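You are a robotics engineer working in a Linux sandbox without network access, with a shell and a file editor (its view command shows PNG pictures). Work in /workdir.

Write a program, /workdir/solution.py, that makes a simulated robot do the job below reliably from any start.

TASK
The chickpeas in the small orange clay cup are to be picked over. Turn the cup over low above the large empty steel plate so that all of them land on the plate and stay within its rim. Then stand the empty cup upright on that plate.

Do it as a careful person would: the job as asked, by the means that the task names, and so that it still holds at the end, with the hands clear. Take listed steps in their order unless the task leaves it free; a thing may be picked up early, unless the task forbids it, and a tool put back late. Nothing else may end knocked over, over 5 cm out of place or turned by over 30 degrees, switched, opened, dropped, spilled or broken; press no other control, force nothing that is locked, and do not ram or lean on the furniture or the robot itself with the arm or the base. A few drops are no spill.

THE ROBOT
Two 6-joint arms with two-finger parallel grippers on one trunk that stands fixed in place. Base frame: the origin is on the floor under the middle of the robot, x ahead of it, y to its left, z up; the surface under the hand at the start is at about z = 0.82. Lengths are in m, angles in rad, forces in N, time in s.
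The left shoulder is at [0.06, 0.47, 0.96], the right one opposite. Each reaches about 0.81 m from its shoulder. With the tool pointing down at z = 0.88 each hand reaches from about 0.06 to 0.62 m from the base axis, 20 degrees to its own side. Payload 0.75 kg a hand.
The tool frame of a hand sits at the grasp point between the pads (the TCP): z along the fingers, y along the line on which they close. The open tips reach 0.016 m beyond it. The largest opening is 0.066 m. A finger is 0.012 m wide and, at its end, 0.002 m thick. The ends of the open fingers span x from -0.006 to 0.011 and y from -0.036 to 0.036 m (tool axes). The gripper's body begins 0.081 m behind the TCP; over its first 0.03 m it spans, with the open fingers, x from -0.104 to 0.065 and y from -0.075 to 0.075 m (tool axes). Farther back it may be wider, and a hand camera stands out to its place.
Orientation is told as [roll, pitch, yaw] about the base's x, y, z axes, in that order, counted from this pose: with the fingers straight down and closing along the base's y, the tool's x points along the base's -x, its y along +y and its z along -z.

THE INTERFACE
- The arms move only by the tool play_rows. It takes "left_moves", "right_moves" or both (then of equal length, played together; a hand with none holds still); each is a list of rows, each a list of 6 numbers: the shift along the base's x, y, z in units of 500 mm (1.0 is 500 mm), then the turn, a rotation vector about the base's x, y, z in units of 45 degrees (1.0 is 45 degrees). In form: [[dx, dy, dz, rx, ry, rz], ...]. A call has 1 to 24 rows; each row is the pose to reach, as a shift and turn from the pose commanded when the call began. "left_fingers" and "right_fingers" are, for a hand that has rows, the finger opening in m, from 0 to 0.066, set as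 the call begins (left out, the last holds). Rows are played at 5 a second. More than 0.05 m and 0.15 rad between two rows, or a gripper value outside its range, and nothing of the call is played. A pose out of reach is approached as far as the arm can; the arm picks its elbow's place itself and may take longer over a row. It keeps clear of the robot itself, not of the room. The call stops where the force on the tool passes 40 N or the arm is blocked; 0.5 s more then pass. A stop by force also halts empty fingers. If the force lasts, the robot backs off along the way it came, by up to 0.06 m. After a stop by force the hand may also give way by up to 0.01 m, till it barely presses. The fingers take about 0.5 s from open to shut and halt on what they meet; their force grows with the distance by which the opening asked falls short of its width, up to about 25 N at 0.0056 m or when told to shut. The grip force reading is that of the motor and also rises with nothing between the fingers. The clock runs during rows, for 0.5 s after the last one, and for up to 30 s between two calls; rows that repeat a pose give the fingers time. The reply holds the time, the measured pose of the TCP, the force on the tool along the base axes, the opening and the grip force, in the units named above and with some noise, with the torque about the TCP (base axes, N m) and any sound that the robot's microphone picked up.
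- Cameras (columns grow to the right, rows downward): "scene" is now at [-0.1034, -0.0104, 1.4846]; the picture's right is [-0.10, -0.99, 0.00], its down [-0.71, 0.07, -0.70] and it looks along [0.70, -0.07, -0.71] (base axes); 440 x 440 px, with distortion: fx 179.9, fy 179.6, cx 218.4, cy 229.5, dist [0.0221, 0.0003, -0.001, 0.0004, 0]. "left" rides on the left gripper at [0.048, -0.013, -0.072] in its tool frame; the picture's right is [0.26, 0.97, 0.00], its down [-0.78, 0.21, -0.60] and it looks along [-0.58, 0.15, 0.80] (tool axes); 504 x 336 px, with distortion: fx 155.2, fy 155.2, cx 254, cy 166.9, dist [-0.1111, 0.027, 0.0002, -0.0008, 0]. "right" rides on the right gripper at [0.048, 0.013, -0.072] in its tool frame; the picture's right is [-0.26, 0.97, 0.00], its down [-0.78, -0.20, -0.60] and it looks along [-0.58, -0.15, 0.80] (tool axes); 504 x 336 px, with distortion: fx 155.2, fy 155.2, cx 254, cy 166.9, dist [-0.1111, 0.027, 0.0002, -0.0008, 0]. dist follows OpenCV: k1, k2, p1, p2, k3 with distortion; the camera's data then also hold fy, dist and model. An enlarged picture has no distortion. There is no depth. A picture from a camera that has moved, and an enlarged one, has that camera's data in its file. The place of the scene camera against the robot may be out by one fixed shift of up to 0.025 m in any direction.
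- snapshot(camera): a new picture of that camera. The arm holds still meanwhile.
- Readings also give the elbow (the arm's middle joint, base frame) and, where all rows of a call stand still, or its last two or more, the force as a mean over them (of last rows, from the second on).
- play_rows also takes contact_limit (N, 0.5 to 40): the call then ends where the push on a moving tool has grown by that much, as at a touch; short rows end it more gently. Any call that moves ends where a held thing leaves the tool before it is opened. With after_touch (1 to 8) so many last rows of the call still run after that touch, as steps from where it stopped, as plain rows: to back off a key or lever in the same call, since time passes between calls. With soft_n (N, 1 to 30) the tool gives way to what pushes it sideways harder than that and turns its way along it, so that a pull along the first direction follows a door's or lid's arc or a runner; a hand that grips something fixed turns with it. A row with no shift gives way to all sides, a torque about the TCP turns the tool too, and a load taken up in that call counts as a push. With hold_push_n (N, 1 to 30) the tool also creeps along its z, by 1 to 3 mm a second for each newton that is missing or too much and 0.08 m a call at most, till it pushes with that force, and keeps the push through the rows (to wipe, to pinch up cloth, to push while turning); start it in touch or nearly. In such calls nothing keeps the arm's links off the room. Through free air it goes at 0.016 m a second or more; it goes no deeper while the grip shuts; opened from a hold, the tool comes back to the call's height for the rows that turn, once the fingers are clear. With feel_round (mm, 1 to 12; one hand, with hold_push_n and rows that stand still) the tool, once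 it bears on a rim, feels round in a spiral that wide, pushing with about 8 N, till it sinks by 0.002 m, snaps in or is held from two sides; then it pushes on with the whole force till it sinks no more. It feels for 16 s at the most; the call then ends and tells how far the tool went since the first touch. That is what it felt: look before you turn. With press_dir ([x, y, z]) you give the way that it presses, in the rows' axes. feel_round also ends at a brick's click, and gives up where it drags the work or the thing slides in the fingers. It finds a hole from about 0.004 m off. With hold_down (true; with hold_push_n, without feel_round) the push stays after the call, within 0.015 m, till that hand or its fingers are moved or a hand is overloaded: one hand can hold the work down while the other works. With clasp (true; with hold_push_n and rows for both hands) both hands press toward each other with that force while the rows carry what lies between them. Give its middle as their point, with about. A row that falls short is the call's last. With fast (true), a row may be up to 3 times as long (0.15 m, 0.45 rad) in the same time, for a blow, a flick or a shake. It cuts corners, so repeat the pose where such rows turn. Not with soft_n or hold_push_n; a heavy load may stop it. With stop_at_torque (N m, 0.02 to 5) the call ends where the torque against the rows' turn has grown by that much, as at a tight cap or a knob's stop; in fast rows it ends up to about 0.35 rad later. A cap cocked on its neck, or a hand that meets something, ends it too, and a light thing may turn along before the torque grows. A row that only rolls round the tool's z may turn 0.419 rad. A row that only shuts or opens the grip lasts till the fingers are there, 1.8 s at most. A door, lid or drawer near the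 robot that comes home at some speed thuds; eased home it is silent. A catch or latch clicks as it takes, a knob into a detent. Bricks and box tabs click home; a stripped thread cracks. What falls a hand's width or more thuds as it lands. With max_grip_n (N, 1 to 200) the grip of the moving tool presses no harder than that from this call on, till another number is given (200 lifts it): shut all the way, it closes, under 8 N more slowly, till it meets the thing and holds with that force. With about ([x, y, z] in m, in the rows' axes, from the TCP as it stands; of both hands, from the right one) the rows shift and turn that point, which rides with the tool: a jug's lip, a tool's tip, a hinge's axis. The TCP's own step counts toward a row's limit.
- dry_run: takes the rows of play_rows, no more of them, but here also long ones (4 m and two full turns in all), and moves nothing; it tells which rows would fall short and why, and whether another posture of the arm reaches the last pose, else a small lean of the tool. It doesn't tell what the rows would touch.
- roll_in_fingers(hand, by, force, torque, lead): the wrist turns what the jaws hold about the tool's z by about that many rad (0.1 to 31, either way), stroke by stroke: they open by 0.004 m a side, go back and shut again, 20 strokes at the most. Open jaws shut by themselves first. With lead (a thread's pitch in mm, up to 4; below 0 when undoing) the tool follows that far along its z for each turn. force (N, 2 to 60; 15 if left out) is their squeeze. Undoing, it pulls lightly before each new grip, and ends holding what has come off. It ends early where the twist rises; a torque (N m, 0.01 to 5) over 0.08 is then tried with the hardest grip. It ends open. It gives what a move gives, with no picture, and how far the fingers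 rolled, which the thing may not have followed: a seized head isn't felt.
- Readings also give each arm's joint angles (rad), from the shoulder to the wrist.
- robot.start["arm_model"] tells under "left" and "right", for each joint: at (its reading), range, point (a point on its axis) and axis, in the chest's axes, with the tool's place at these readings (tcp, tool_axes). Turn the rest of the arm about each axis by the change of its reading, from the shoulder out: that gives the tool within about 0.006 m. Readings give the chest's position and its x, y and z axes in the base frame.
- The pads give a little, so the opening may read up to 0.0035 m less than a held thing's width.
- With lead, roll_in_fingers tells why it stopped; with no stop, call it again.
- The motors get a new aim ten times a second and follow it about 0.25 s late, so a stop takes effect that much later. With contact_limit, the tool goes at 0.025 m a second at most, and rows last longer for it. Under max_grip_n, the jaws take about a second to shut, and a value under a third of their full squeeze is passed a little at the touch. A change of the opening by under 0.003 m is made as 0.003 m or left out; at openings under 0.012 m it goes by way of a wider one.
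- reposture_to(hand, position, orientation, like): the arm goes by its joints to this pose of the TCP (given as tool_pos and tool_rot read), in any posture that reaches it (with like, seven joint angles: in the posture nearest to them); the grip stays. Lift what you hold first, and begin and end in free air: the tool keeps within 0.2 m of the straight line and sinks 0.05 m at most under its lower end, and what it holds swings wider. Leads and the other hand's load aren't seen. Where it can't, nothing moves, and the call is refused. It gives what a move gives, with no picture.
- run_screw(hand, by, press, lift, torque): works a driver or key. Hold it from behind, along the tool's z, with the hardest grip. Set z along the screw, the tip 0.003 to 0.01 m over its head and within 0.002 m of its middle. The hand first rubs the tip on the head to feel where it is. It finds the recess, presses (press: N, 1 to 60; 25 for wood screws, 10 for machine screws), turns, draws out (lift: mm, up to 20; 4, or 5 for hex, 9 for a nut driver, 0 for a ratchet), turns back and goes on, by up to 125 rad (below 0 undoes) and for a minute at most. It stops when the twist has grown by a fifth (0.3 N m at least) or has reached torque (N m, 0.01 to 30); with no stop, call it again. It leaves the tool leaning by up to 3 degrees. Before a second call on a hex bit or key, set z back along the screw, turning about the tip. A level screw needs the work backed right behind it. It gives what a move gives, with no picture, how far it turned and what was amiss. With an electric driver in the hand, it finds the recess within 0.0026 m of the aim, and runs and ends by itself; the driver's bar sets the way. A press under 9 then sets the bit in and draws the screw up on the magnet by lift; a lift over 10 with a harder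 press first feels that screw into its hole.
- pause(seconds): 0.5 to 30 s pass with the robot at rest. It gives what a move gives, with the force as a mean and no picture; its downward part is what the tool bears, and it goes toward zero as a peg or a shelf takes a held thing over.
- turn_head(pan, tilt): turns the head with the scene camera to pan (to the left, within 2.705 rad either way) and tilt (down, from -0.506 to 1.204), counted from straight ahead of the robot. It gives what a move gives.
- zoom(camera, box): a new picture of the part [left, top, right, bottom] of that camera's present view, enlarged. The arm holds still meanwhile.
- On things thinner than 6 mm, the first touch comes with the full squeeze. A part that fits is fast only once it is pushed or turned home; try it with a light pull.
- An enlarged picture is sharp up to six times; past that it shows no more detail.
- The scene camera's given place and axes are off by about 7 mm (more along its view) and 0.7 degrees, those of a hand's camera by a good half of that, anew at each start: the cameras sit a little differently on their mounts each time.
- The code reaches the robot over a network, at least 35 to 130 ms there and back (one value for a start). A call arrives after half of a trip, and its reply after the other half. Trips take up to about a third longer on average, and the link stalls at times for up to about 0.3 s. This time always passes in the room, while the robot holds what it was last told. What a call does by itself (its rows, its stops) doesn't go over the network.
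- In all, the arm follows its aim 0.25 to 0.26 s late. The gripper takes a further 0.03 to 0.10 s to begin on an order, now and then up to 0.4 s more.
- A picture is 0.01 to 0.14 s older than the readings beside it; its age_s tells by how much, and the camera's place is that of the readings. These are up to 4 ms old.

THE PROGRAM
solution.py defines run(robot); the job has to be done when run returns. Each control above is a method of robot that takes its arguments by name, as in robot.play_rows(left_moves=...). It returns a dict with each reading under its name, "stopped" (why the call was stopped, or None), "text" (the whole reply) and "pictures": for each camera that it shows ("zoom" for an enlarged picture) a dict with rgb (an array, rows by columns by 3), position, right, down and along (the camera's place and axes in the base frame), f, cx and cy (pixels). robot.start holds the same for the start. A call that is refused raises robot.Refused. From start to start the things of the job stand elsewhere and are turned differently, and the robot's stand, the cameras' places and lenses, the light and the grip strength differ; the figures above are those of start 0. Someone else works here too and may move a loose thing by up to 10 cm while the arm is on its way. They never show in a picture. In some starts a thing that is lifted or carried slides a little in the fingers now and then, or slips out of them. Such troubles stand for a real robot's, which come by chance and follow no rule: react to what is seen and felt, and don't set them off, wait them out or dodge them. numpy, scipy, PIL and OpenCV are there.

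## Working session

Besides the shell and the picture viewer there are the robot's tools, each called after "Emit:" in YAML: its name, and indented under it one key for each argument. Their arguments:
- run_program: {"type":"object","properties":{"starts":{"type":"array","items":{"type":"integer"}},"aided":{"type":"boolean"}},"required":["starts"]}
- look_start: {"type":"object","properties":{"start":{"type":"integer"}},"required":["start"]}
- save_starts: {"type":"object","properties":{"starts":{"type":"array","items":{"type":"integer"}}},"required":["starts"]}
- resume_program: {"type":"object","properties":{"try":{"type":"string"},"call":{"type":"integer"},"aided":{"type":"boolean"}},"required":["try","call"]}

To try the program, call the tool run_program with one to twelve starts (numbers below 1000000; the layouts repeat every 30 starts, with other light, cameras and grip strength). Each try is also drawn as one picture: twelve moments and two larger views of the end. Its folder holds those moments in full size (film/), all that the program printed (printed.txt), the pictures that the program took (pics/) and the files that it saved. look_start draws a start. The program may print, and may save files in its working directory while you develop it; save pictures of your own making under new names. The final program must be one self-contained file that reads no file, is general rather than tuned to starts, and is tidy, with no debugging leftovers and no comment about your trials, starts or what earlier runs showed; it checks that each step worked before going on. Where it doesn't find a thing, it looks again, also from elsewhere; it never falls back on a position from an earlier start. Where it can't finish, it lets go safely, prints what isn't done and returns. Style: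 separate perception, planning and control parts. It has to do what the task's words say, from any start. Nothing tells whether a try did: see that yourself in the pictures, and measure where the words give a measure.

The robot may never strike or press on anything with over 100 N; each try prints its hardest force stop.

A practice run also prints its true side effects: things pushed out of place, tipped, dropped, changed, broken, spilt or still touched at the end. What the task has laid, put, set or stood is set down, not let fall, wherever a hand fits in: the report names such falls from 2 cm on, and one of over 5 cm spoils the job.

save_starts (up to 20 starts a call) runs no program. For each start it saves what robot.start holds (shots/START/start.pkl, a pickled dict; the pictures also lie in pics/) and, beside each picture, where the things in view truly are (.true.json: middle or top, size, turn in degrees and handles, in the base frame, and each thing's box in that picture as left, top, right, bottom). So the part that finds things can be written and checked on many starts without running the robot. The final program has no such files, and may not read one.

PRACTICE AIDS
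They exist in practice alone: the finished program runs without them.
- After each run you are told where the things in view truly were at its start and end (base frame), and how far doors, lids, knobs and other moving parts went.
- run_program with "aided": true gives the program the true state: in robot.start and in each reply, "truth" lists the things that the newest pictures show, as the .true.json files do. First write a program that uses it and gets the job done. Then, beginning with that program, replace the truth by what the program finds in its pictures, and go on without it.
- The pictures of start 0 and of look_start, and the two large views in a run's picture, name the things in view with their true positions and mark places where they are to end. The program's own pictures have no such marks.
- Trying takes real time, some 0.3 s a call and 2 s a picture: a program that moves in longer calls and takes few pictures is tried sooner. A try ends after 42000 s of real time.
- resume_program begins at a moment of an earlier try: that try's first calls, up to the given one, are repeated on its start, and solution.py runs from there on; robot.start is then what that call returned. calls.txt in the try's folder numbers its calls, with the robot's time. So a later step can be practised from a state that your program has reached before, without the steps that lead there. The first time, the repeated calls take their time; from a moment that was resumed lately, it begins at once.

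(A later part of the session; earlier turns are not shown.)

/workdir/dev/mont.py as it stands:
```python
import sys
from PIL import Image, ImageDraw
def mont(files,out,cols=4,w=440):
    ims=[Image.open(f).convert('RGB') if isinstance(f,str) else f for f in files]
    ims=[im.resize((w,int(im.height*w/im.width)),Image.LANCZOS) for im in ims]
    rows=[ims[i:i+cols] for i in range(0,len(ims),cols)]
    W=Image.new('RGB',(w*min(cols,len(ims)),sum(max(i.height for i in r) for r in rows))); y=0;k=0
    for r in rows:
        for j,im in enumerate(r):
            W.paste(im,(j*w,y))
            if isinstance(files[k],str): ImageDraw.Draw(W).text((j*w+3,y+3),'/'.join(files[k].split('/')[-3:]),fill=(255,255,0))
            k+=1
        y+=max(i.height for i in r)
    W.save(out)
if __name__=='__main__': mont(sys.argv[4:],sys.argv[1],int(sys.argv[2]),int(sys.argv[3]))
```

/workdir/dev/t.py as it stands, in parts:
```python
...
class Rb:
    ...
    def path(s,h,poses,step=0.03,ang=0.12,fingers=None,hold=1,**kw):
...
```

Emit:
run_program:
  starts: [0,1,2,3,5,6,7,9,10,12,14,16]
  aided: true

```text
start 0: the program ran to its end; ended at 13 s after 17 calls; force stops 0; side effects: none; picture: runs/007_start0/film.png
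truly, at the start (base frame, m): clay cup middle [0.561, -0.253, 0.855], turned -98.0 degrees; thali plate middle [0.408, 0.052, 0.833], turned 87.0 degrees; puri press lid middle [0.551, -0.39, 0.857], turned to -0.0 degrees (shut 0.0, open 105.0); hand mill crank middle [0.64, 0.216, 0.898], turned to -0.0 degrees (shut 0.0, open 360.0); churn crank middle [0.73, -0.104, 1.022], turned to -0.0 degrees (shut 0.0, open 360.0); utensil drawer middle [0.493, -0.25, 0.679], slid to 0.0 (shut 0.0, open 0.336)
truly, at the end (base frame, m): clay cup middle [0.561, -0.253, 0.855], turned -98.0 degrees; thali plate middle [0.408, 0.052, 0.833], turned 87.0 degrees; puri press lid middle [0.551, -0.39, 0.857], turned to -0.0 degrees (shut 0.0, open 105.0); utensil drawer middle [0.493, -0.25, 0.679], slid to 0.0 (shut 0.0, open 0.336); churn paddle middle [0.7, -0.05, 0.889], turned to -0.0 degrees (shut 0.0, open 360.0); churn pot middle [0.7, -0.05, 0.906], turned 180.0 degrees; churn crank middle [0.73, -0.104, 1.022], turned to -0.0 degrees (shut 0.0, open 360.0); churn head middle [0.752, -0.05, 1.066], slid to -0.0 (shut 0.0, open 0.14); dough ball middle [0.45, -0.64, 0.839]; thali plate middle [0.45, -0.67, 0.833], turned -180.0 degrees
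truly, parts that move: puri press lid turns from 0 (shut) to 105 (open) degrees: -0 at the start, -0 to -0 on the way, -0 at the end; hand mill crank turns from 0 (shut) to 360 (open) degrees: -0 at the start, -0 to -0 on the way, -0 at the end; churn crank turns from 0 (shut) to 360 (open) degrees: -0 at the start, -0 to -0 on the way, -0 at the end; utensil drawer slides from 0 (shut) to 336 (open) mm: 0 at the start, 0 to 0 on the way, 0 at the end; churn paddle turns from 0 (shut) to 360 (open) degrees: -0 at the start, -0 to -0 on the way, -0 at the end; churn head slides from 0 (shut) to 140 (open) mm: -0 at the start, -0 to -0 on the way, -0 at the end
right []

start 1: the program ran to its end; ended at 14 s after 17 calls; force stops 0; side effects: none; picture: runs/007_start1/film.png
truly, at the start (base frame, m): clay cup middle [0.446, -0.247, 0.855], turned 70.0 degrees; thali plate middle [0.439, 0.072, 0.833], turned 84.0 degrees; puri press lid middle [0.551, -0.34, 0.857], turned to -0.0 degrees (shut 0.0, open 105.0)
truly, at the end (base frame, m): clay cup middle [0.446, -0.247, 0.855], turned 70.0 degrees; thali plate middle [0.439, 0.072, 0.833], turned 84.0 degrees; puri press lid middle [0.551, -0.34, 0.857], turned to -0.0 degrees (shut 0.0, open 105.0); utensil drawer middle [0.493, -0.2, 0.679], slid to 0.0 (shut 0.0, open 0.336); dough ball middle [0.45, -0.59, 0.839]; churn paddle middle [0.7, 0.0, 0.889], turned to -0.0 degrees (shut 0.0, open 360.0); churn pot middle [0.7, 0.0, 0.906], turned 180.0 degrees; thali plate middle [0.45, -0.62, 0.833], turned -180.0 degrees; churn crank middle [0.73, -0.054, 1.022], turned to -0.0 degrees (shut 0.0, open 360.0); dough ball middle [0.45, -0.65, 0.839]
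truly, parts that move: puri press lid turns from 0 (shut) to 105 (open) degrees: -0 at the start, -0 to -0 on the way, -0 at the end; utensil drawer slides from 0 (shut) to 336 (open) mm: 0 at the start, 0 to 0 on the way, 0 at the end; churn paddle turns from 0 (shut) to 360 (open) degrees: -0 at the start, -0 to -0 on the way, -0 at the end; churn crank turns from 0 (shut) to 360 (open) degrees: -0 at the start, -0 to -0 on the way, -0 at the end
right []

start 2: the program ran to its end; ended at 15 s after 17 calls; force stops 0; side effects: none; picture: runs/007_start2/film.png
truly, at the start (base frame, m): clay cup middle [0.415, -0.17, 0.855], turned -135.0 degrees; thali plate middle [0.499, 0.066, 0.833], turned 2.0 degrees; puri press lid middle [0.601, -0.39, 0.857], turned to -0.0 degrees (shut 0.0, open 105.0)
truly, at the end (base frame, m): clay cup middle [0.415, -0.17, 0.855], turned -135.0 degrees; thali plate middle [0.499, 0.066, 0.833], turned 2.0 degrees; utensil drawer middle [0.543, -0.25, 0.679], slid to 0.0 (shut 0.0, open 0.336); puri press lid middle [0.601, -0.39, 0.857], turned to -0.0 degrees (shut 0.0, open 105.0); churn paddle middle [0.75, -0.05, 0.889], turned to -0.0 degrees (shut 0.0, open 360.0); churn pot middle [0.75, -0.05, 0.906], turned 180.0 degrees; stove right knob middle [0.143, 0.769, 0.875], turned to -0.0 degrees (shut 0.0, open 150.0)
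truly, parts that move: puri press lid turns from 0 (shut) to 105 (open) degrees: -0 at the start, -0 to -0 on the way, -0 at the end; stove right knob turns from 0 (shut) to 150 (open) degrees: -0 at the start, -0 to -0 on the way, -0 at the end; utensil drawer slides from 0 (shut) to 336 (open) mm: 0 at the start, 0 to 0 on the way, 0 at the end; churn paddle turns from 0 (shut) to 360 (open) degrees: -0 at the start, -0 to -0 on the way, -0 at the end
right []

start 3: the program ran to its end; ended at 14 s after 17 calls; force stops 0; side effects: none; picture: runs/007_start3/film.png
truly, at the start (base frame, m): clay cup middle [0.476, -0.252, 0.855], turned -83.0 degrees; thali plate middle [0.467, 0.103, 0.833], turned 86.0 degrees; puri press lid middle [0.601, -0.34, 0.857], turned to -0.0 degrees (shut 0.0, open 105.0)
truly, at the end (base frame, m): clay cup middle [0.476, -0.252, 0.855], turned -83.0 degrees; thali plate middle [0.467, 0.103, 0.833], turned 86.0 degrees; puri press lid middle [0.601, -0.34, 0.857], turned to -0.0 degrees (shut 0.0, open 105.0); utensil drawer middle [0.543, -0.2, 0.679], slid to 0.0 (shut 0.0, open 0.336); dough ball middle [0.5, -0.59, 0.839]; thali plate middle [0.5, -0.62, 0.833], turned 180.0 degrees; churn paddle middle [0.75, 0.0, 0.889], turned to -0.0 degrees (shut 0.0, open 360.0); churn pot middle [0.75, 0.0, 0.906], turned 180.0 degrees; dough ball middle [0.5, -0.65, 0.839]; churn crank middle [0.78, -0.054, 1.022], turned to -0.0 degrees (shut 0.0, open 360.0)
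truly, parts that move: puri press lid turns from 0 (shut) to 105 (open) degrees: -0 at the start, -0 to -0 on the way, -0 at the end; utensil drawer slides from 0 (shut) to 336 (open) mm: 0 at the start, 0 to 0 on the way, 0 at the end; churn paddle turns from 0 (shut) to 360 (open) degrees: -0 at the start, -0 to -0 on the way, -0 at the end; churn crank turns from 0 (shut) to 360 (open) degrees: -0 at the start, -0 to -0 on the way, -0 at the end
right []

start 5: the program ran to its end; ended at 13 s after 17 calls; force stops 0; side effects: none; picture: runs/007_start5/film.png
truly, at the start (base frame, m): clay cup middle [0.29, -0.082, 0.855], turned 140.0 degrees; thali plate middle [0.36, 0.247, 0.833], turned 3.0 degrees; hand mill crank middle [0.59, 0.266, 0.898], turned to -0.0 degrees (shut 0.0, open 360.0); churn crank middle [0.68, -0.054, 1.022], turned to -0.0 degrees (shut 0.0, open 360.0); churn pot middle [0.65, 0.0, 0.906], turned 180.0 degrees; churn paddle middle [0.65, 0.0, 0.889], turned to -0.0 degrees (shut 0.0, open 360.0); churn head middle [0.702, 0.0, 1.066], slid to -0.0 (shut 0.0, open 0.14); puri press lid middle [0.501, -0.34, 0.857], turned to -0.0 degrees (shut 0.0, open 105.0)
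truly, at the end (base frame, m): clay cup middle [0.29, -0.082, 0.855], turned 140.0 degrees; thali plate middle [0.36, 0.247, 0.833], turned 3.0 degrees; utensil drawer middle [0.443, -0.2, 0.679], slid to 0.0 (shut 0.0, open 0.336); dough ball middle [0.4, -0.59, 0.839]; puri press lid middle [0.501, -0.34, 0.857], turned to -0.0 degrees (shut 0.0, open 105.0); thali plate middle [0.4, -0.62, 0.833], turned -180.0 degrees; dough ball middle [0.4, -0.65, 0.839]; churn paddle middle [0.65, 0.0, 0.889], turned to -0.0 degrees (shut 0.0, open 360.0); churn pot middle [0.65, 0.0, 0.906], turned 180.0 degrees; hand mill crank middle [0.59, 0.266, 0.898], turned to -0.0 degrees (shut 0.0, open 360.0); churn crank middle [0.68, -0.054, 1.022], turned to -0.0 degrees (shut 0.0, open 360.0)
truly, parts that move: hand mill crank turns from 0 (shut) to 360 (open) degrees: -0 at the start, -0 to -0 on the way, -0 at the end; churn crank turns from 0 (shut) to 360 (open) degrees: -0 at the start, -0 to -0 on the way, -0 at the end; churn paddle turns from 0 (shut) to 360 (open) degrees: -0 at the start, -0 to -0 on the way, -0 at the end; churn head slides from 0 (shut) to 140 (open) mm: -0 at the start, -0 to -0 on the way, -0 at the end; puri press lid turns from 0 (shut) to 105 (open) degrees: -0 at the start, -0 to -0 on the way, -0 at the end; utensil drawer slides from 0 (shut) to 336 (open) mm: 0 at the start, 0 to 0 on the way, 0 at the end
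left []

start 6: the program ran to its end; ended at 14 s after 17 calls; force stops 0; side effects: none; picture: runs/007_start6/film.png
truly, at the start (base frame, m): clay cup middle [0.591, -0.128, 0.855], turned 50.0 degrees; thali plate middle [0.46, 0.067, 0.833], turned 179.0 degrees; puri press lid middle [0.601, -0.34, 0.857], turned to -0.0 degrees (shut 0.0, open 105.0)
truly, at the end (base frame, m): clay cup middle [0.591, -0.128, 0.855], turned 50.0 degrees; thali plate middle [0.46, 0.067, 0.833], turned 179.0 degrees; utensil drawer middle [0.543, -0.2, 0.679], slid to 0.0 (shut 0.0, open 0.336); puri press lid middle [0.601, -0.34, 0.857], turned to -0.0 degrees (shut 0.0, open 105.0); churn paddle middle [0.75, 0.0, 0.889], turned to -0.0 degrees (shut 0.0, open 360.0); churn pot middle [0.75, 0.0, 0.906], turned 180.0 degrees; churn crank middle [0.78, -0.054, 1.022], turned to -0.0 degrees (shut 0.0, open 360.0); churn head middle [0.802, 0.0, 1.066], slid to -0.0 (shut 0.0, open 0.14); hand mill crank middle [0.69, 0.266, 0.898], turned to -0.0 degrees (shut 0.0, open 360.0)
truly, parts that move: puri press lid turns from 0 (shut) to 105 (open) degrees: -0 at the start, -0 to -0 on the way, -0 at the end; utensil drawer slides from 0 (shut) to 336 (open) mm: 0 at the start, 0 to 0 on the way, 0 at the end; churn crank turns from 0 (shut) to 360 (open) degrees: -0 at the start, -0 to -0 on the way, -0 at the end; churn paddle turns from 0 (shut) to 360 (open) degrees: -0 at the start, -0 to -0 on the way, -0 at the end; churn head slides from 0 (shut) to 140 (open) mm: -0 at the start, -0 to -0 on the way, -0 at the end; hand mill crank turns from 0 (shut) to 360 (open) degrees: -0 at the start, -0 to -0 on the way, -0 at the end
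right []

start 7: the program ran to its end; ended at 13 s after 17 calls; force stops 0; side effects: none; picture: runs/007_start7/film.png
truly, at the start (base frame, m): clay cup middle [0.413, -0.181, 0.855], turned -95.0 degrees; thali plate middle [0.408, 0.293, 0.833], turned 2.0 degrees; puri press lid middle [0.551, -0.29, 0.857], turned to -0.0 degrees (shut 0.0, open 105.0); hand mill crank middle [0.64, 0.316, 0.898], turned to -0.0 degrees (shut 0.0, open 360.0)
truly, at the end (base frame, m): clay cup middle [0.413, -0.181, 0.855], turned -95.0 degrees; thali plate middle [0.408, 0.293, 0.833], turned 2.0 degrees; puri press lid middle [0.551, -0.29, 0.857], turned to -0.0 degrees (shut 0.0, open 105.0); utensil drawer middle [0.493, -0.15, 0.679], slid to 0.0 (shut 0.0, open 0.336); dough ball middle [0.45, -0.54, 0.839]; churn paddle middle [0.7, 0.05, 0.889], turned to -0.0 degrees (shut 0.0, open 360.0); churn pot middle [0.7, 0.05, 0.906], turned 180.0 degrees; thali plate middle [0.45, -0.57, 0.833], turned 180.0 degrees; hand mill crank middle [0.64, 0.316, 0.898], turned to -0.0 degrees (shut 0.0, open 360.0); churn crank middle [0.73, -0.004, 1.022], turned to -0.0 degrees (shut 0.0, open 360.0); dough ball middle [0.45, -0.6, 0.839]
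truly, parts that move: puri press lid turns from 0 (shut) to 105 (open) degrees: -0 at the start, -0 to -0 on the way, -0 at the end; hand mill crank turns from 0 (shut) to 360 (open) degrees: -0 at the start, -0 to -0 on the way, -0 at the end; utensil drawer slides from 0 (shut) to 336 (open) mm: 0 at the start, 0 to 0 on the way, 0 at the end; churn paddle turns from 0 (shut) to 360 (open) degrees: -0 at the start, -0 to -0 on the way, -0 at the end; churn crank turns from 0 (shut) to 360 (open) degrees: -0 at the start, -0 to -0 on the way, -0 at the end
right []

start 9: the program ran to its end; ended at 14 s after 17 calls; force stops 0; side effects: none; picture: runs/007_start9/film.png
truly, at the start (base frame, m): clay cup middle [0.495, -0.183, 0.855], turned 126.0 degrees; thali plate middle [0.412, 0.129, 0.833], turned -83.0 degrees; puri press lid middle [0.551, -0.29, 0.857], turned to -0.0 degrees (shut 0.0, open 105.0)
truly, at the end (base frame, m): clay cup middle [0.495, -0.183, 0.855], turned 126.0 degrees; thali plate middle [0.412, 0.129, 0.833], turned -83.0 degrees; puri press lid middle [0.551, -0.29, 0.857], turned to -0.0 degrees (shut 0.0, open 105.0); utensil drawer middle [0.493, -0.15, 0.679], slid to 0.0 (shut 0.0, open 0.336); churn paddle middle [0.7, 0.05, 0.889], turned to -0.0 degrees (shut 0.0, open 360.0); churn pot middle [0.7, 0.05, 0.906], turned 180.0 degrees; churn crank middle [0.73, -0.004, 1.022], turned to -0.0 degrees (shut 0.0, open 360.0); dough ball middle [0.45, -0.54, 0.839]; thali plate middle [0.45, -0.57, 0.833], turned 180.0 degrees; churn head middle [0.752, 0.05, 1.066], slid to -0.0 (shut 0.0, open 0.14); hand mill crank middle [0.64, 0.316, 0.898], turned to -0.0 degrees (shut 0.0, open 360.0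)
truly, parts that move: puri press lid turns from 0 (shut) to 105 (open) degrees: -0 at the start, -0 to -0 on the way, -0 at the end; hand mill crank turns from 0 (shut) to 360 (open) degrees: -0 at the start, -0 to -0 on the way, -0 at the end; utensil drawer slides from 0 (shut) to 336 (open) mm: 0 at the start, 0 to 0 on the way, 0 at the end; churn crank turns from 0 (shut) to 360 (open) degrees: -0 at the start, -0 to -0 on the way, -0 at the end; churn paddle turns from 0 (shut) to 360 (open) degrees: -0 at the start, -0 to -0 on the way, -0 at the end; churn head slides from 0 (shut) to 140 (open) mm: -0 at the start, -0 to -0 on the way, -0 at the end
right []

start 10: the program ran to its end; ended at 13 s after 17 calls; force stops 0; side effects: none; picture: runs/007_start10/film.png
truly, at the start (base frame, m): clay cup middle [0.537, -0.054, 0.855], turned 68.0 degrees; thali plate middle [0.396, 0.17, 0.833], turned -92.0 degrees; dough ball middle [0.45, -0.6, 0.839]; lime half middle [0.43, -0.77, 0.83], turned 180.0 degrees; thali plate middle [0.45, -0.57, 0.833], turned 180.0 degrees; lime half middle [0.43, -0.825, 0.83], turned 180.0 degrees; dough ball middle [0.45, -0.54, 0.839]; lime half middle [0.43, -0.88, 0.83], turned 180.0 degrees; lime press ram middle [0.68, -0.81, 1.072], slid to -0.0 (shut 0.0, open 0.064); steel tumbler middle [0.68, -0.59, 0.872], turned 180.0 degrees; hand mill crank middle [0.64, 0.316, 0.898], turned to -0.0 degrees (shut 0.0, open 360.0); bowl drawer middle [0.493, -0.73, 0.679], slid to 0.0 (shut 0.0, open 0.336); lime press lever middle [0.737, -0.846, 1.207], turned to -0.0 degrees (shut 0.0, open 85.0)
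truly, at the end (base frame, m): clay cup middle [0.537, -0.054, 0.855], turned 68.0 degrees; thali plate middle [0.396, 0.17, 0.833], turned -92.0 degrees; churn paddle middle [0.7, 0.05, 0.889], turned to -0.0 degrees (shut 0.0, open 360.0); churn pot middle [0.7, 0.05, 0.906], turned 180.0 degrees; utensil drawer middle [0.493, -0.15, 0.679], slid to 0.0 (shut 0.0, open 0.336); puri press lid middle [0.551, -0.29, 0.857], turned to -0.0 degrees (shut 0.0, open 105.0); churn crank middle [0.73, -0.004, 1.022], turned to -0.0 degrees (shut 0.0, open 360.0); churn head middle [0.752, 0.05, 1.066], slid to -0.0 (shut 0.0, open 0.14); dough ball middle [0.45, -0.54, 0.839]; thali plate middle [0.45, -0.57, 0.833], turned 180.0 degrees; dough ball middle [0.45, -0.6, 0.839]; hand mill crank middle [0.64, 0.316, 0.898], turned to -0.0 degrees (shut 0.0, open 360.0)
truly, parts that move: lime press ram slides from 0 (shut) to 64 (open) mm: -0 at the start, -0 to -0 on the way, -0 at the end; hand mill crank turns from 0 (shut) to 360 (open) degrees: -0 at the start, -0 to -0 on the way, -0 at the end; bowl drawer slides from 0 (shut) to 336 (open) mm: 0 at the start, 0 to 0 on the way, 0 at the end; lime press lever turns from 0 (shut) to 85 (open) degrees: -0 at the start, -0 to -0 on the way, -0 at the end; puri press lid turns from 0 (shut) to 105 (open) degrees: -0 at the start, -0 to -0 on the way, -0 at the end; churn paddle turns from 0 (shut) to 360 (open) degrees: -0 at the start, -0 to -0 on the way, -0 at the end; churn crank turns from 0 (shut) to 360 (open) degrees: -0 at the start, -0 to -0 on the way, -0 at the end; churn head slides from 0 (shut) to 140 (open) mm: -0 at the start, -0 to -0 on the way, -0 at the end
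left []

start 12: the program ran to its end; ended at 13 s after 17 calls; force stops 0; side effects: none; picture: runs/007_start12/film.png
truly, at the start (base frame, m): clay cup middle [0.466, -0.072, 0.855], turned -42.0 degrees; thali plate middle [0.484, 0.164, 0.833], turned 178.0 degrees; hand mill crank middle [0.69, 0.316, 0.898], turned to -0.0 degrees (shut 0.0, open 360.0); puri press lid middle [0.601, -0.29, 0.857], turned to -0.0 degrees (shut 0.0, open 105.0)
truly, at the end (base frame, m): clay cup middle [0.466, -0.072, 0.855], turned -42.0 degrees; thali plate middle [0.484, 0.164, 0.833], turned 178.0 degrees; utensil drawer middle [0.543, -0.15, 0.679], slid to 0.0 (shut 0.0, open 0.336); puri press lid middle [0.601, -0.29, 0.857], turned to -0.0 degrees (shut 0.0, open 105.0); churn paddle middle [0.75, 0.05, 0.889], turned to -0.0 degrees (shut 0.0, open 360.0); churn pot middle [0.75, 0.05, 0.906], turned 180.0 degrees; dough ball middle [0.5, -0.54, 0.839]; thali plate middle [0.5, -0.57, 0.833], turned 180.0 degrees; dough ball middle [0.5, -0.6, 0.839]; churn crank middle [0.78, -0.004, 1.022], turned to -0.0 degrees (shut 0.0, open 360.0)
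truly, parts that move: hand mill crank turns from 0 (shut) to 360 (open) degrees: -0 at the start, -0 to -0 on the way, -0 at the end; puri press lid turns from 0 (shut) to 105 (open) degrees: -0 at the start, -0 to -0 on the way, -0 at the end; churn paddle turns from 0 (shut) to 360 (open) degrees: -0 at the start, -0 to -0 on the way, -0 at the end; churn crank turns from 0 (shut) to 360 (open) degrees: -0 at the start, -0 to -0 on the way, -0 at the end; utensil drawer slides from 0 (shut) to 336 (open) mm: 0 at the start, 0 to 0 on the way, 0 at the end; churn head slides from 0 (shut) to 140 (open) mm: -0 at the start, -0 to -0 on the way, -0 at the end
left []

start 14: the program ran to its end; ended at 14 s after 17 calls; force stops 0; side effects: none; picture: runs/007_start14/film.png
truly, at the start (base frame, m): clay cup middle [0.534, -0.15, 0.855], turned -13.0 degrees; thali plate middle [0.411, 0.065, 0.833], turned 5.0 degrees; lime half middle [0.43, -0.82, 0.83], turned 180.0 degrees; dough ball middle [0.45, -0.65, 0.839]; lime half middle [0.43, -0.875, 0.83], turned 180.0 degrees; thali plate middle [0.45, -0.62, 0.833], turned 180.0 degrees; dough ball middle [0.45, -0.59, 0.839]; lime press ram middle [0.68, -0.86, 1.072], slid to -0.0 (shut 0.0, open 0.064); steel tumbler middle [0.68, -0.64, 0.872], turned 180.0 degrees; bowl drawer middle [0.493, -0.78, 0.679], slid to 0.0 (shut 0.0, open 0.336); hand mill crank middle [0.64, 0.266, 0.898], turned to -0.0 degrees (shut 0.0, open 360.0)
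truly, at the end (base frame, m): clay cup middle [0.534, -0.15, 0.855], turned -13.0 degrees; thali plate middle [0.411, 0.065, 0.833], turned 5.0 degrees; utensil drawer middle [0.493, -0.2, 0.679], slid to 0.0 (shut 0.0, open 0.336); puri press lid middle [0.551, -0.34, 0.857], turned to -0.0 degrees (shut 0.0, open 105.0); churn paddle middle [0.7, 0.0, 0.889], turned to -0.0 degrees (shut 0.0, open 360.0); churn pot middle [0.7, 0.0, 0.906], turned 180.0 degrees; churn crank middle [0.73, -0.054, 1.022], turned to -0.0 degrees (shut 0.0, open 360.0); churn head middle [0.752, 0.0, 1.066], slid to -0.0 (shut 0.0, open 0.14); hand mill crank middle [0.64, 0.266, 0.898], turned to -0.0 degrees (shut 0.0, open 360.0)
truly, parts that move: lime press ram slides from 0 (shut) to 64 (open) mm: -0 at the start, -0 to -0 on the way, -0 at the end; bowl drawer slides from 0 (shut) to 336 (open) mm: 0 at the start, 0 to 0 on the way, 0 at the end; hand mill crank turns from 0 (shut) to 360 (open) degrees: -0 at the start, -0 to -0 on the way, -0 at the end; puri press lid turns from 0 (shut) to 105 (open) degrees: -0 at the start, -0 to -0 on the way, -0 at the end; utensil drawer slides from 0 (shut) to 336 (open) mm: 0 at the start, 0 to 0 on the way, 0 at the end; churn crank turns from 0 (shut) to 360 (open) degrees: -0 at the start, -0 to -0 on the way, -0 at the end; churn paddle turns from 0 (shut) to 360 (open) degrees: -0 at the start, -0 to -0 on the way, -0 at the end; churn head slides from 0 (shut) to 140 (open) mm: -0 at the start, -0 to -0 on the way, -0 at the end
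right []

start 16: the program ran to its end; ended at 14 s after 17 calls; force stops 0; side effects: none; picture: runs/007_start16/film.png
truly, at the start (base frame, m): clay cup middle [0.503, -0.064, 0.855], turned 8.0 degrees; thali plate middle [0.436, 0.134, 0.833], turned 177.0 degrees; lime half middle [0.43, -0.77, 0.83], turned 180.0 degrees; dough ball middle [0.45, -0.6, 0.839]; lime half middle [0.43, -0.825, 0.83], turned 180.0 degrees; thali plate middle [0.45, -0.57, 0.833], turned -180.0 degrees; dough ball middle [0.45, -0.54, 0.839]; lime half middle [0.43, -0.88, 0.83], turned 180.0 degrees; lime press ram middle [0.68, -0.81, 1.072], slid to -0.0 (shut 0.0, open 0.064); hand mill crank middle [0.64, 0.316, 0.898], turned to -0.0 degrees (shut 0.0, open 360.0); steel tumbler middle [0.68, -0.59, 0.872], turned -180.0 degrees; bowl drawer middle [0.493, -0.73, 0.679], slid to 0.0 (shut 0.0, open 0.336); lime press lever middle [0.738, -0.845, 1.207], turned to -0.0 degrees (shut 0.0, open 85.0)
truly, at the end (base frame, m): clay cup middle [0.503, -0.064, 0.855], turned 8.0 degrees; thali plate middle [0.436, 0.134, 0.833], turned 177.0 degrees; utensil drawer middle [0.493, -0.15, 0.679], slid to 0.0 (shut 0.0, open 0.336); puri press lid middle [0.551, -0.29, 0.857], turned to -0.0 degrees (shut 0.0, open 105.0); churn paddle middle [0.7, 0.05, 0.889], turned to -0.0 degrees (shut 0.0, open 360.0); churn pot middle [0.7, 0.05, 0.906], turned 180.0 degrees; churn crank middle [0.73, -0.004, 1.022], turned to -0.0 degrees (shut 0.0, open 360.0); dough ball middle [0.45, -0.54, 0.839]; thali plate middle [0.45, -0.57, 0.833], turned -180.0 degrees; dough ball middle [0.45, -0.6, 0.839]; churn head middle [0.752, 0.05, 1.066], slid to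 -0.0 (shut 0.0, open 0.14); hand mill crank middle [0.64, 0.316, 0.898], turned to -0.0 degrees (shut 0.0, open 360.0)
truly, parts that move: lime press ram slides from 0 (shut) to 64 (open) mm: -0 at the start, -0 to -0 on the way, -0 at the end; hand mill crank turns from 0 (shut) to 360 (open) degrees: -0 at the start, -0 to -0 on the way, -0 at the end; bowl drawer slides from 0 (shut) to 336 (open) mm: 0 at the start, 0 to 0 on the way, 0 at the end; lime press lever turns from 0 (shut) to 85 (open) degrees: -0 at the start, -0 to -0 on the way, -0 at the end; puri press lid turns from 0 (shut) to 105 (open) degrees: -0 at the start, -0 to -0 on the way, -0 at the end; churn paddle turns from 0 (shut) to 360 (open) degrees: -0 at the start, -0 to -0 on the way, -0 at the end; churn crank turns from 0 (shut) to 360 (open) degrees: -0 at the start, -0 to -0 on the way, -0 at the end; churn head slides from 0 (shut) to 140 (open) mm: -0 at the start, -0 to -0 on the way, -0 at the end
left []
```

```bash
cd /workdir
cat > dev/show.py <<'E'
import sys,pickle,glob
sys.path.insert(0,'dev')
from mont import mont
from PIL import Image
def load(run,s): return pickle.load(open(f'runs/{run}_start{s}/log.pkl','rb'))
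def pic(L,tag): return [list(r['pictures'].values())[0] for t,r in L if t==tag][0]
S=[0,1,2,3,5,6,7,9,10,12,14,16]
if __name__=='__main__':
    mont([Image.fromarray(pic(load('007',s),t)['rgb']) for s in S for t in sys.argv[3:]],'pics/a.png',int(sys.argv[1]),int(sys.argv[2]))
E
python3 dev/show.py 4 440 cup
```

```text
(no output)
```

View /workdir/pics/a.png

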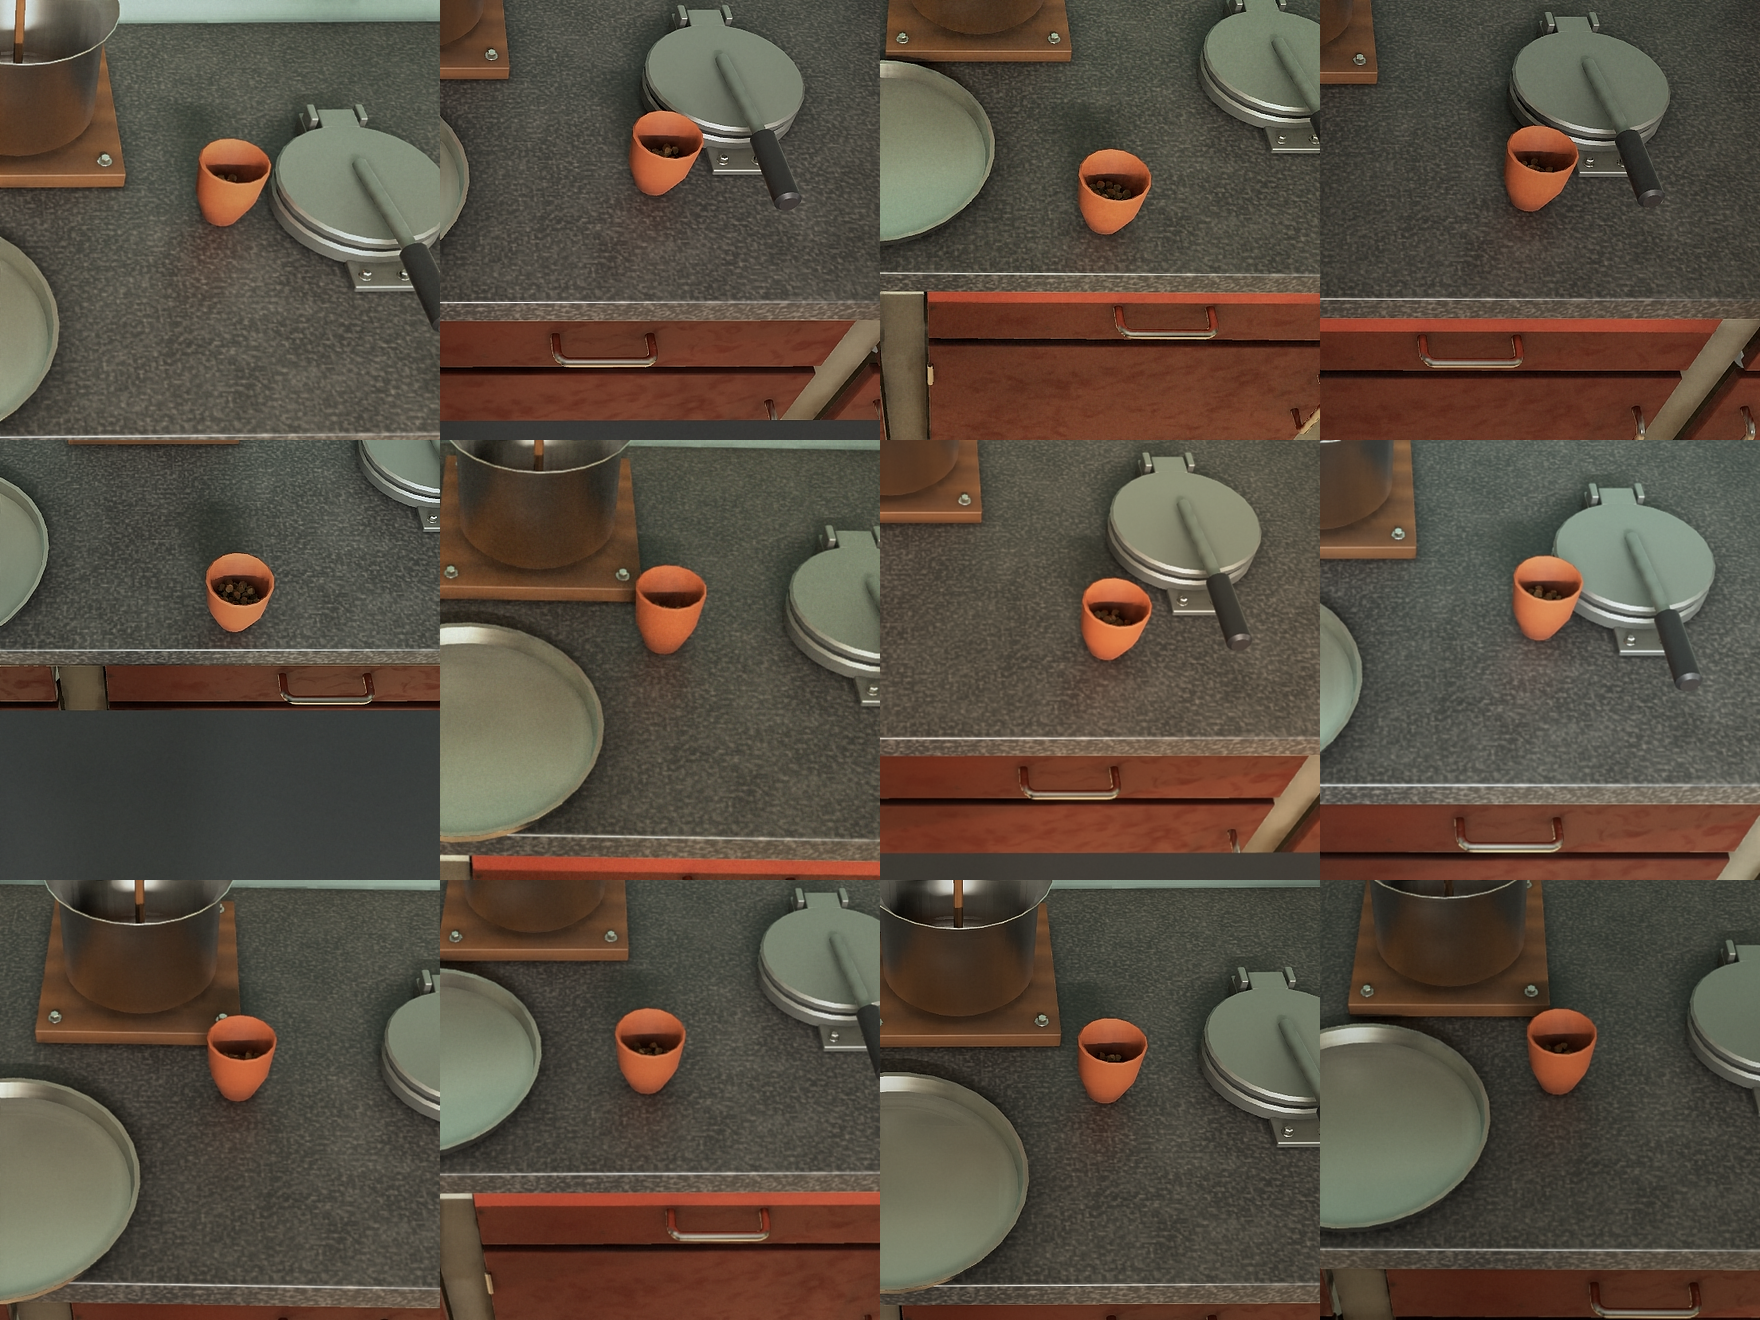

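```bash
cd /workdir; python3 - <<'E'
import sys; sys.path.insert(0,'dev')
from show import *
mont([Image.fromarray(pic(load('007',s),t)['rgb']) for s in (0,3,5,6,10,16) for t in ('A','Az','Bz','Cz','tips')],'pics/a.png',5,340)
for s in S:
    L=load('007',s); print(s,[(round(L[0][1]['pictures'][c]['f'])) for c in('scene','left','right')],[ (pic(L,t)['rgb'].shape[:2],round(pic(L,t)['f'])) for t in('over','Cz','tips')], L[0][1]['pictures']['right'].get('dist'),L[0][1]['pictures']['right'].get('model'))
E
```

```text
0 [180, 155, 155] [((440, 440), 338), ((332, 504), 243), ((332, 504), 305)] [-0.1111  0.027   0.0002 -0.0008  0.    ] radial
1 [209, 155, 155] [((440, 440), 339), ((332, 504), 239), ((332, 504), 303)] [-0.1111  0.027   0.0002 -0.0008  0.    ] radial
2 [169, 155, 155] [((440, 440), 338), ((332, 504), 239), ((332, 504), 300)] [-0.1111  0.027   0.0002 -0.0008  0.    ] radial
3 [178, 155, 155] [((440, 440), 339), ((332, 504), 239), ((332, 504), 303)] [-0.1111  0.027   0.0002 -0.0008  0.    ] radial
5 [232, 155, 155] [((440, 440), 339), ((332, 504), 236), ((332, 504), 303)] [-0.1111  0.027   0.0002 -0.0008  0.    ] radial
6 [168, 155, 155] [((440, 440), 339), ((332, 504), 242), ((332, 504), 305)] [-0.1111  0.027   0.0002 -0.0008  0.    ] radial
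7 [232, 155, 155] [((440, 440), 338), ((332, 504), 239), ((332, 504), 306)] [-0.1111  0.027   0.0002 -0.0008  0.    ] radial
9 [187, 155, 155] [((440, 440), 338), ((332, 504), 238), ((332, 504), 304)] [-0.1111  0.027   0.0002 -0.0008  0.    ] radial
10 [180, 155, 155] [((440, 440), 338), ((332, 504), 232), ((332, 504), 304)] [-0.1111  0.027   0.0002 -0.0008  0.    ] radial
12 [171, 155, 155] [((440, 440), 338), ((332, 504), 229), ((332, 504), 304)] [-0.1111  0.027   0.0002 -0.0008  0.    ] radial
14 [219, 155, 155] [((440, 440), 339), ((332, 504), 235), ((332, 504), 302)] [-0.1111  0.027   0.0002 -0.0008  0.    ] radial
16 [197, 155, 155] [((440, 440), 337), ((332, 504), 232), ((332, 504), 303)] [-0.1111  0.027   0.0002 -0.0008  0.    ] radial
```

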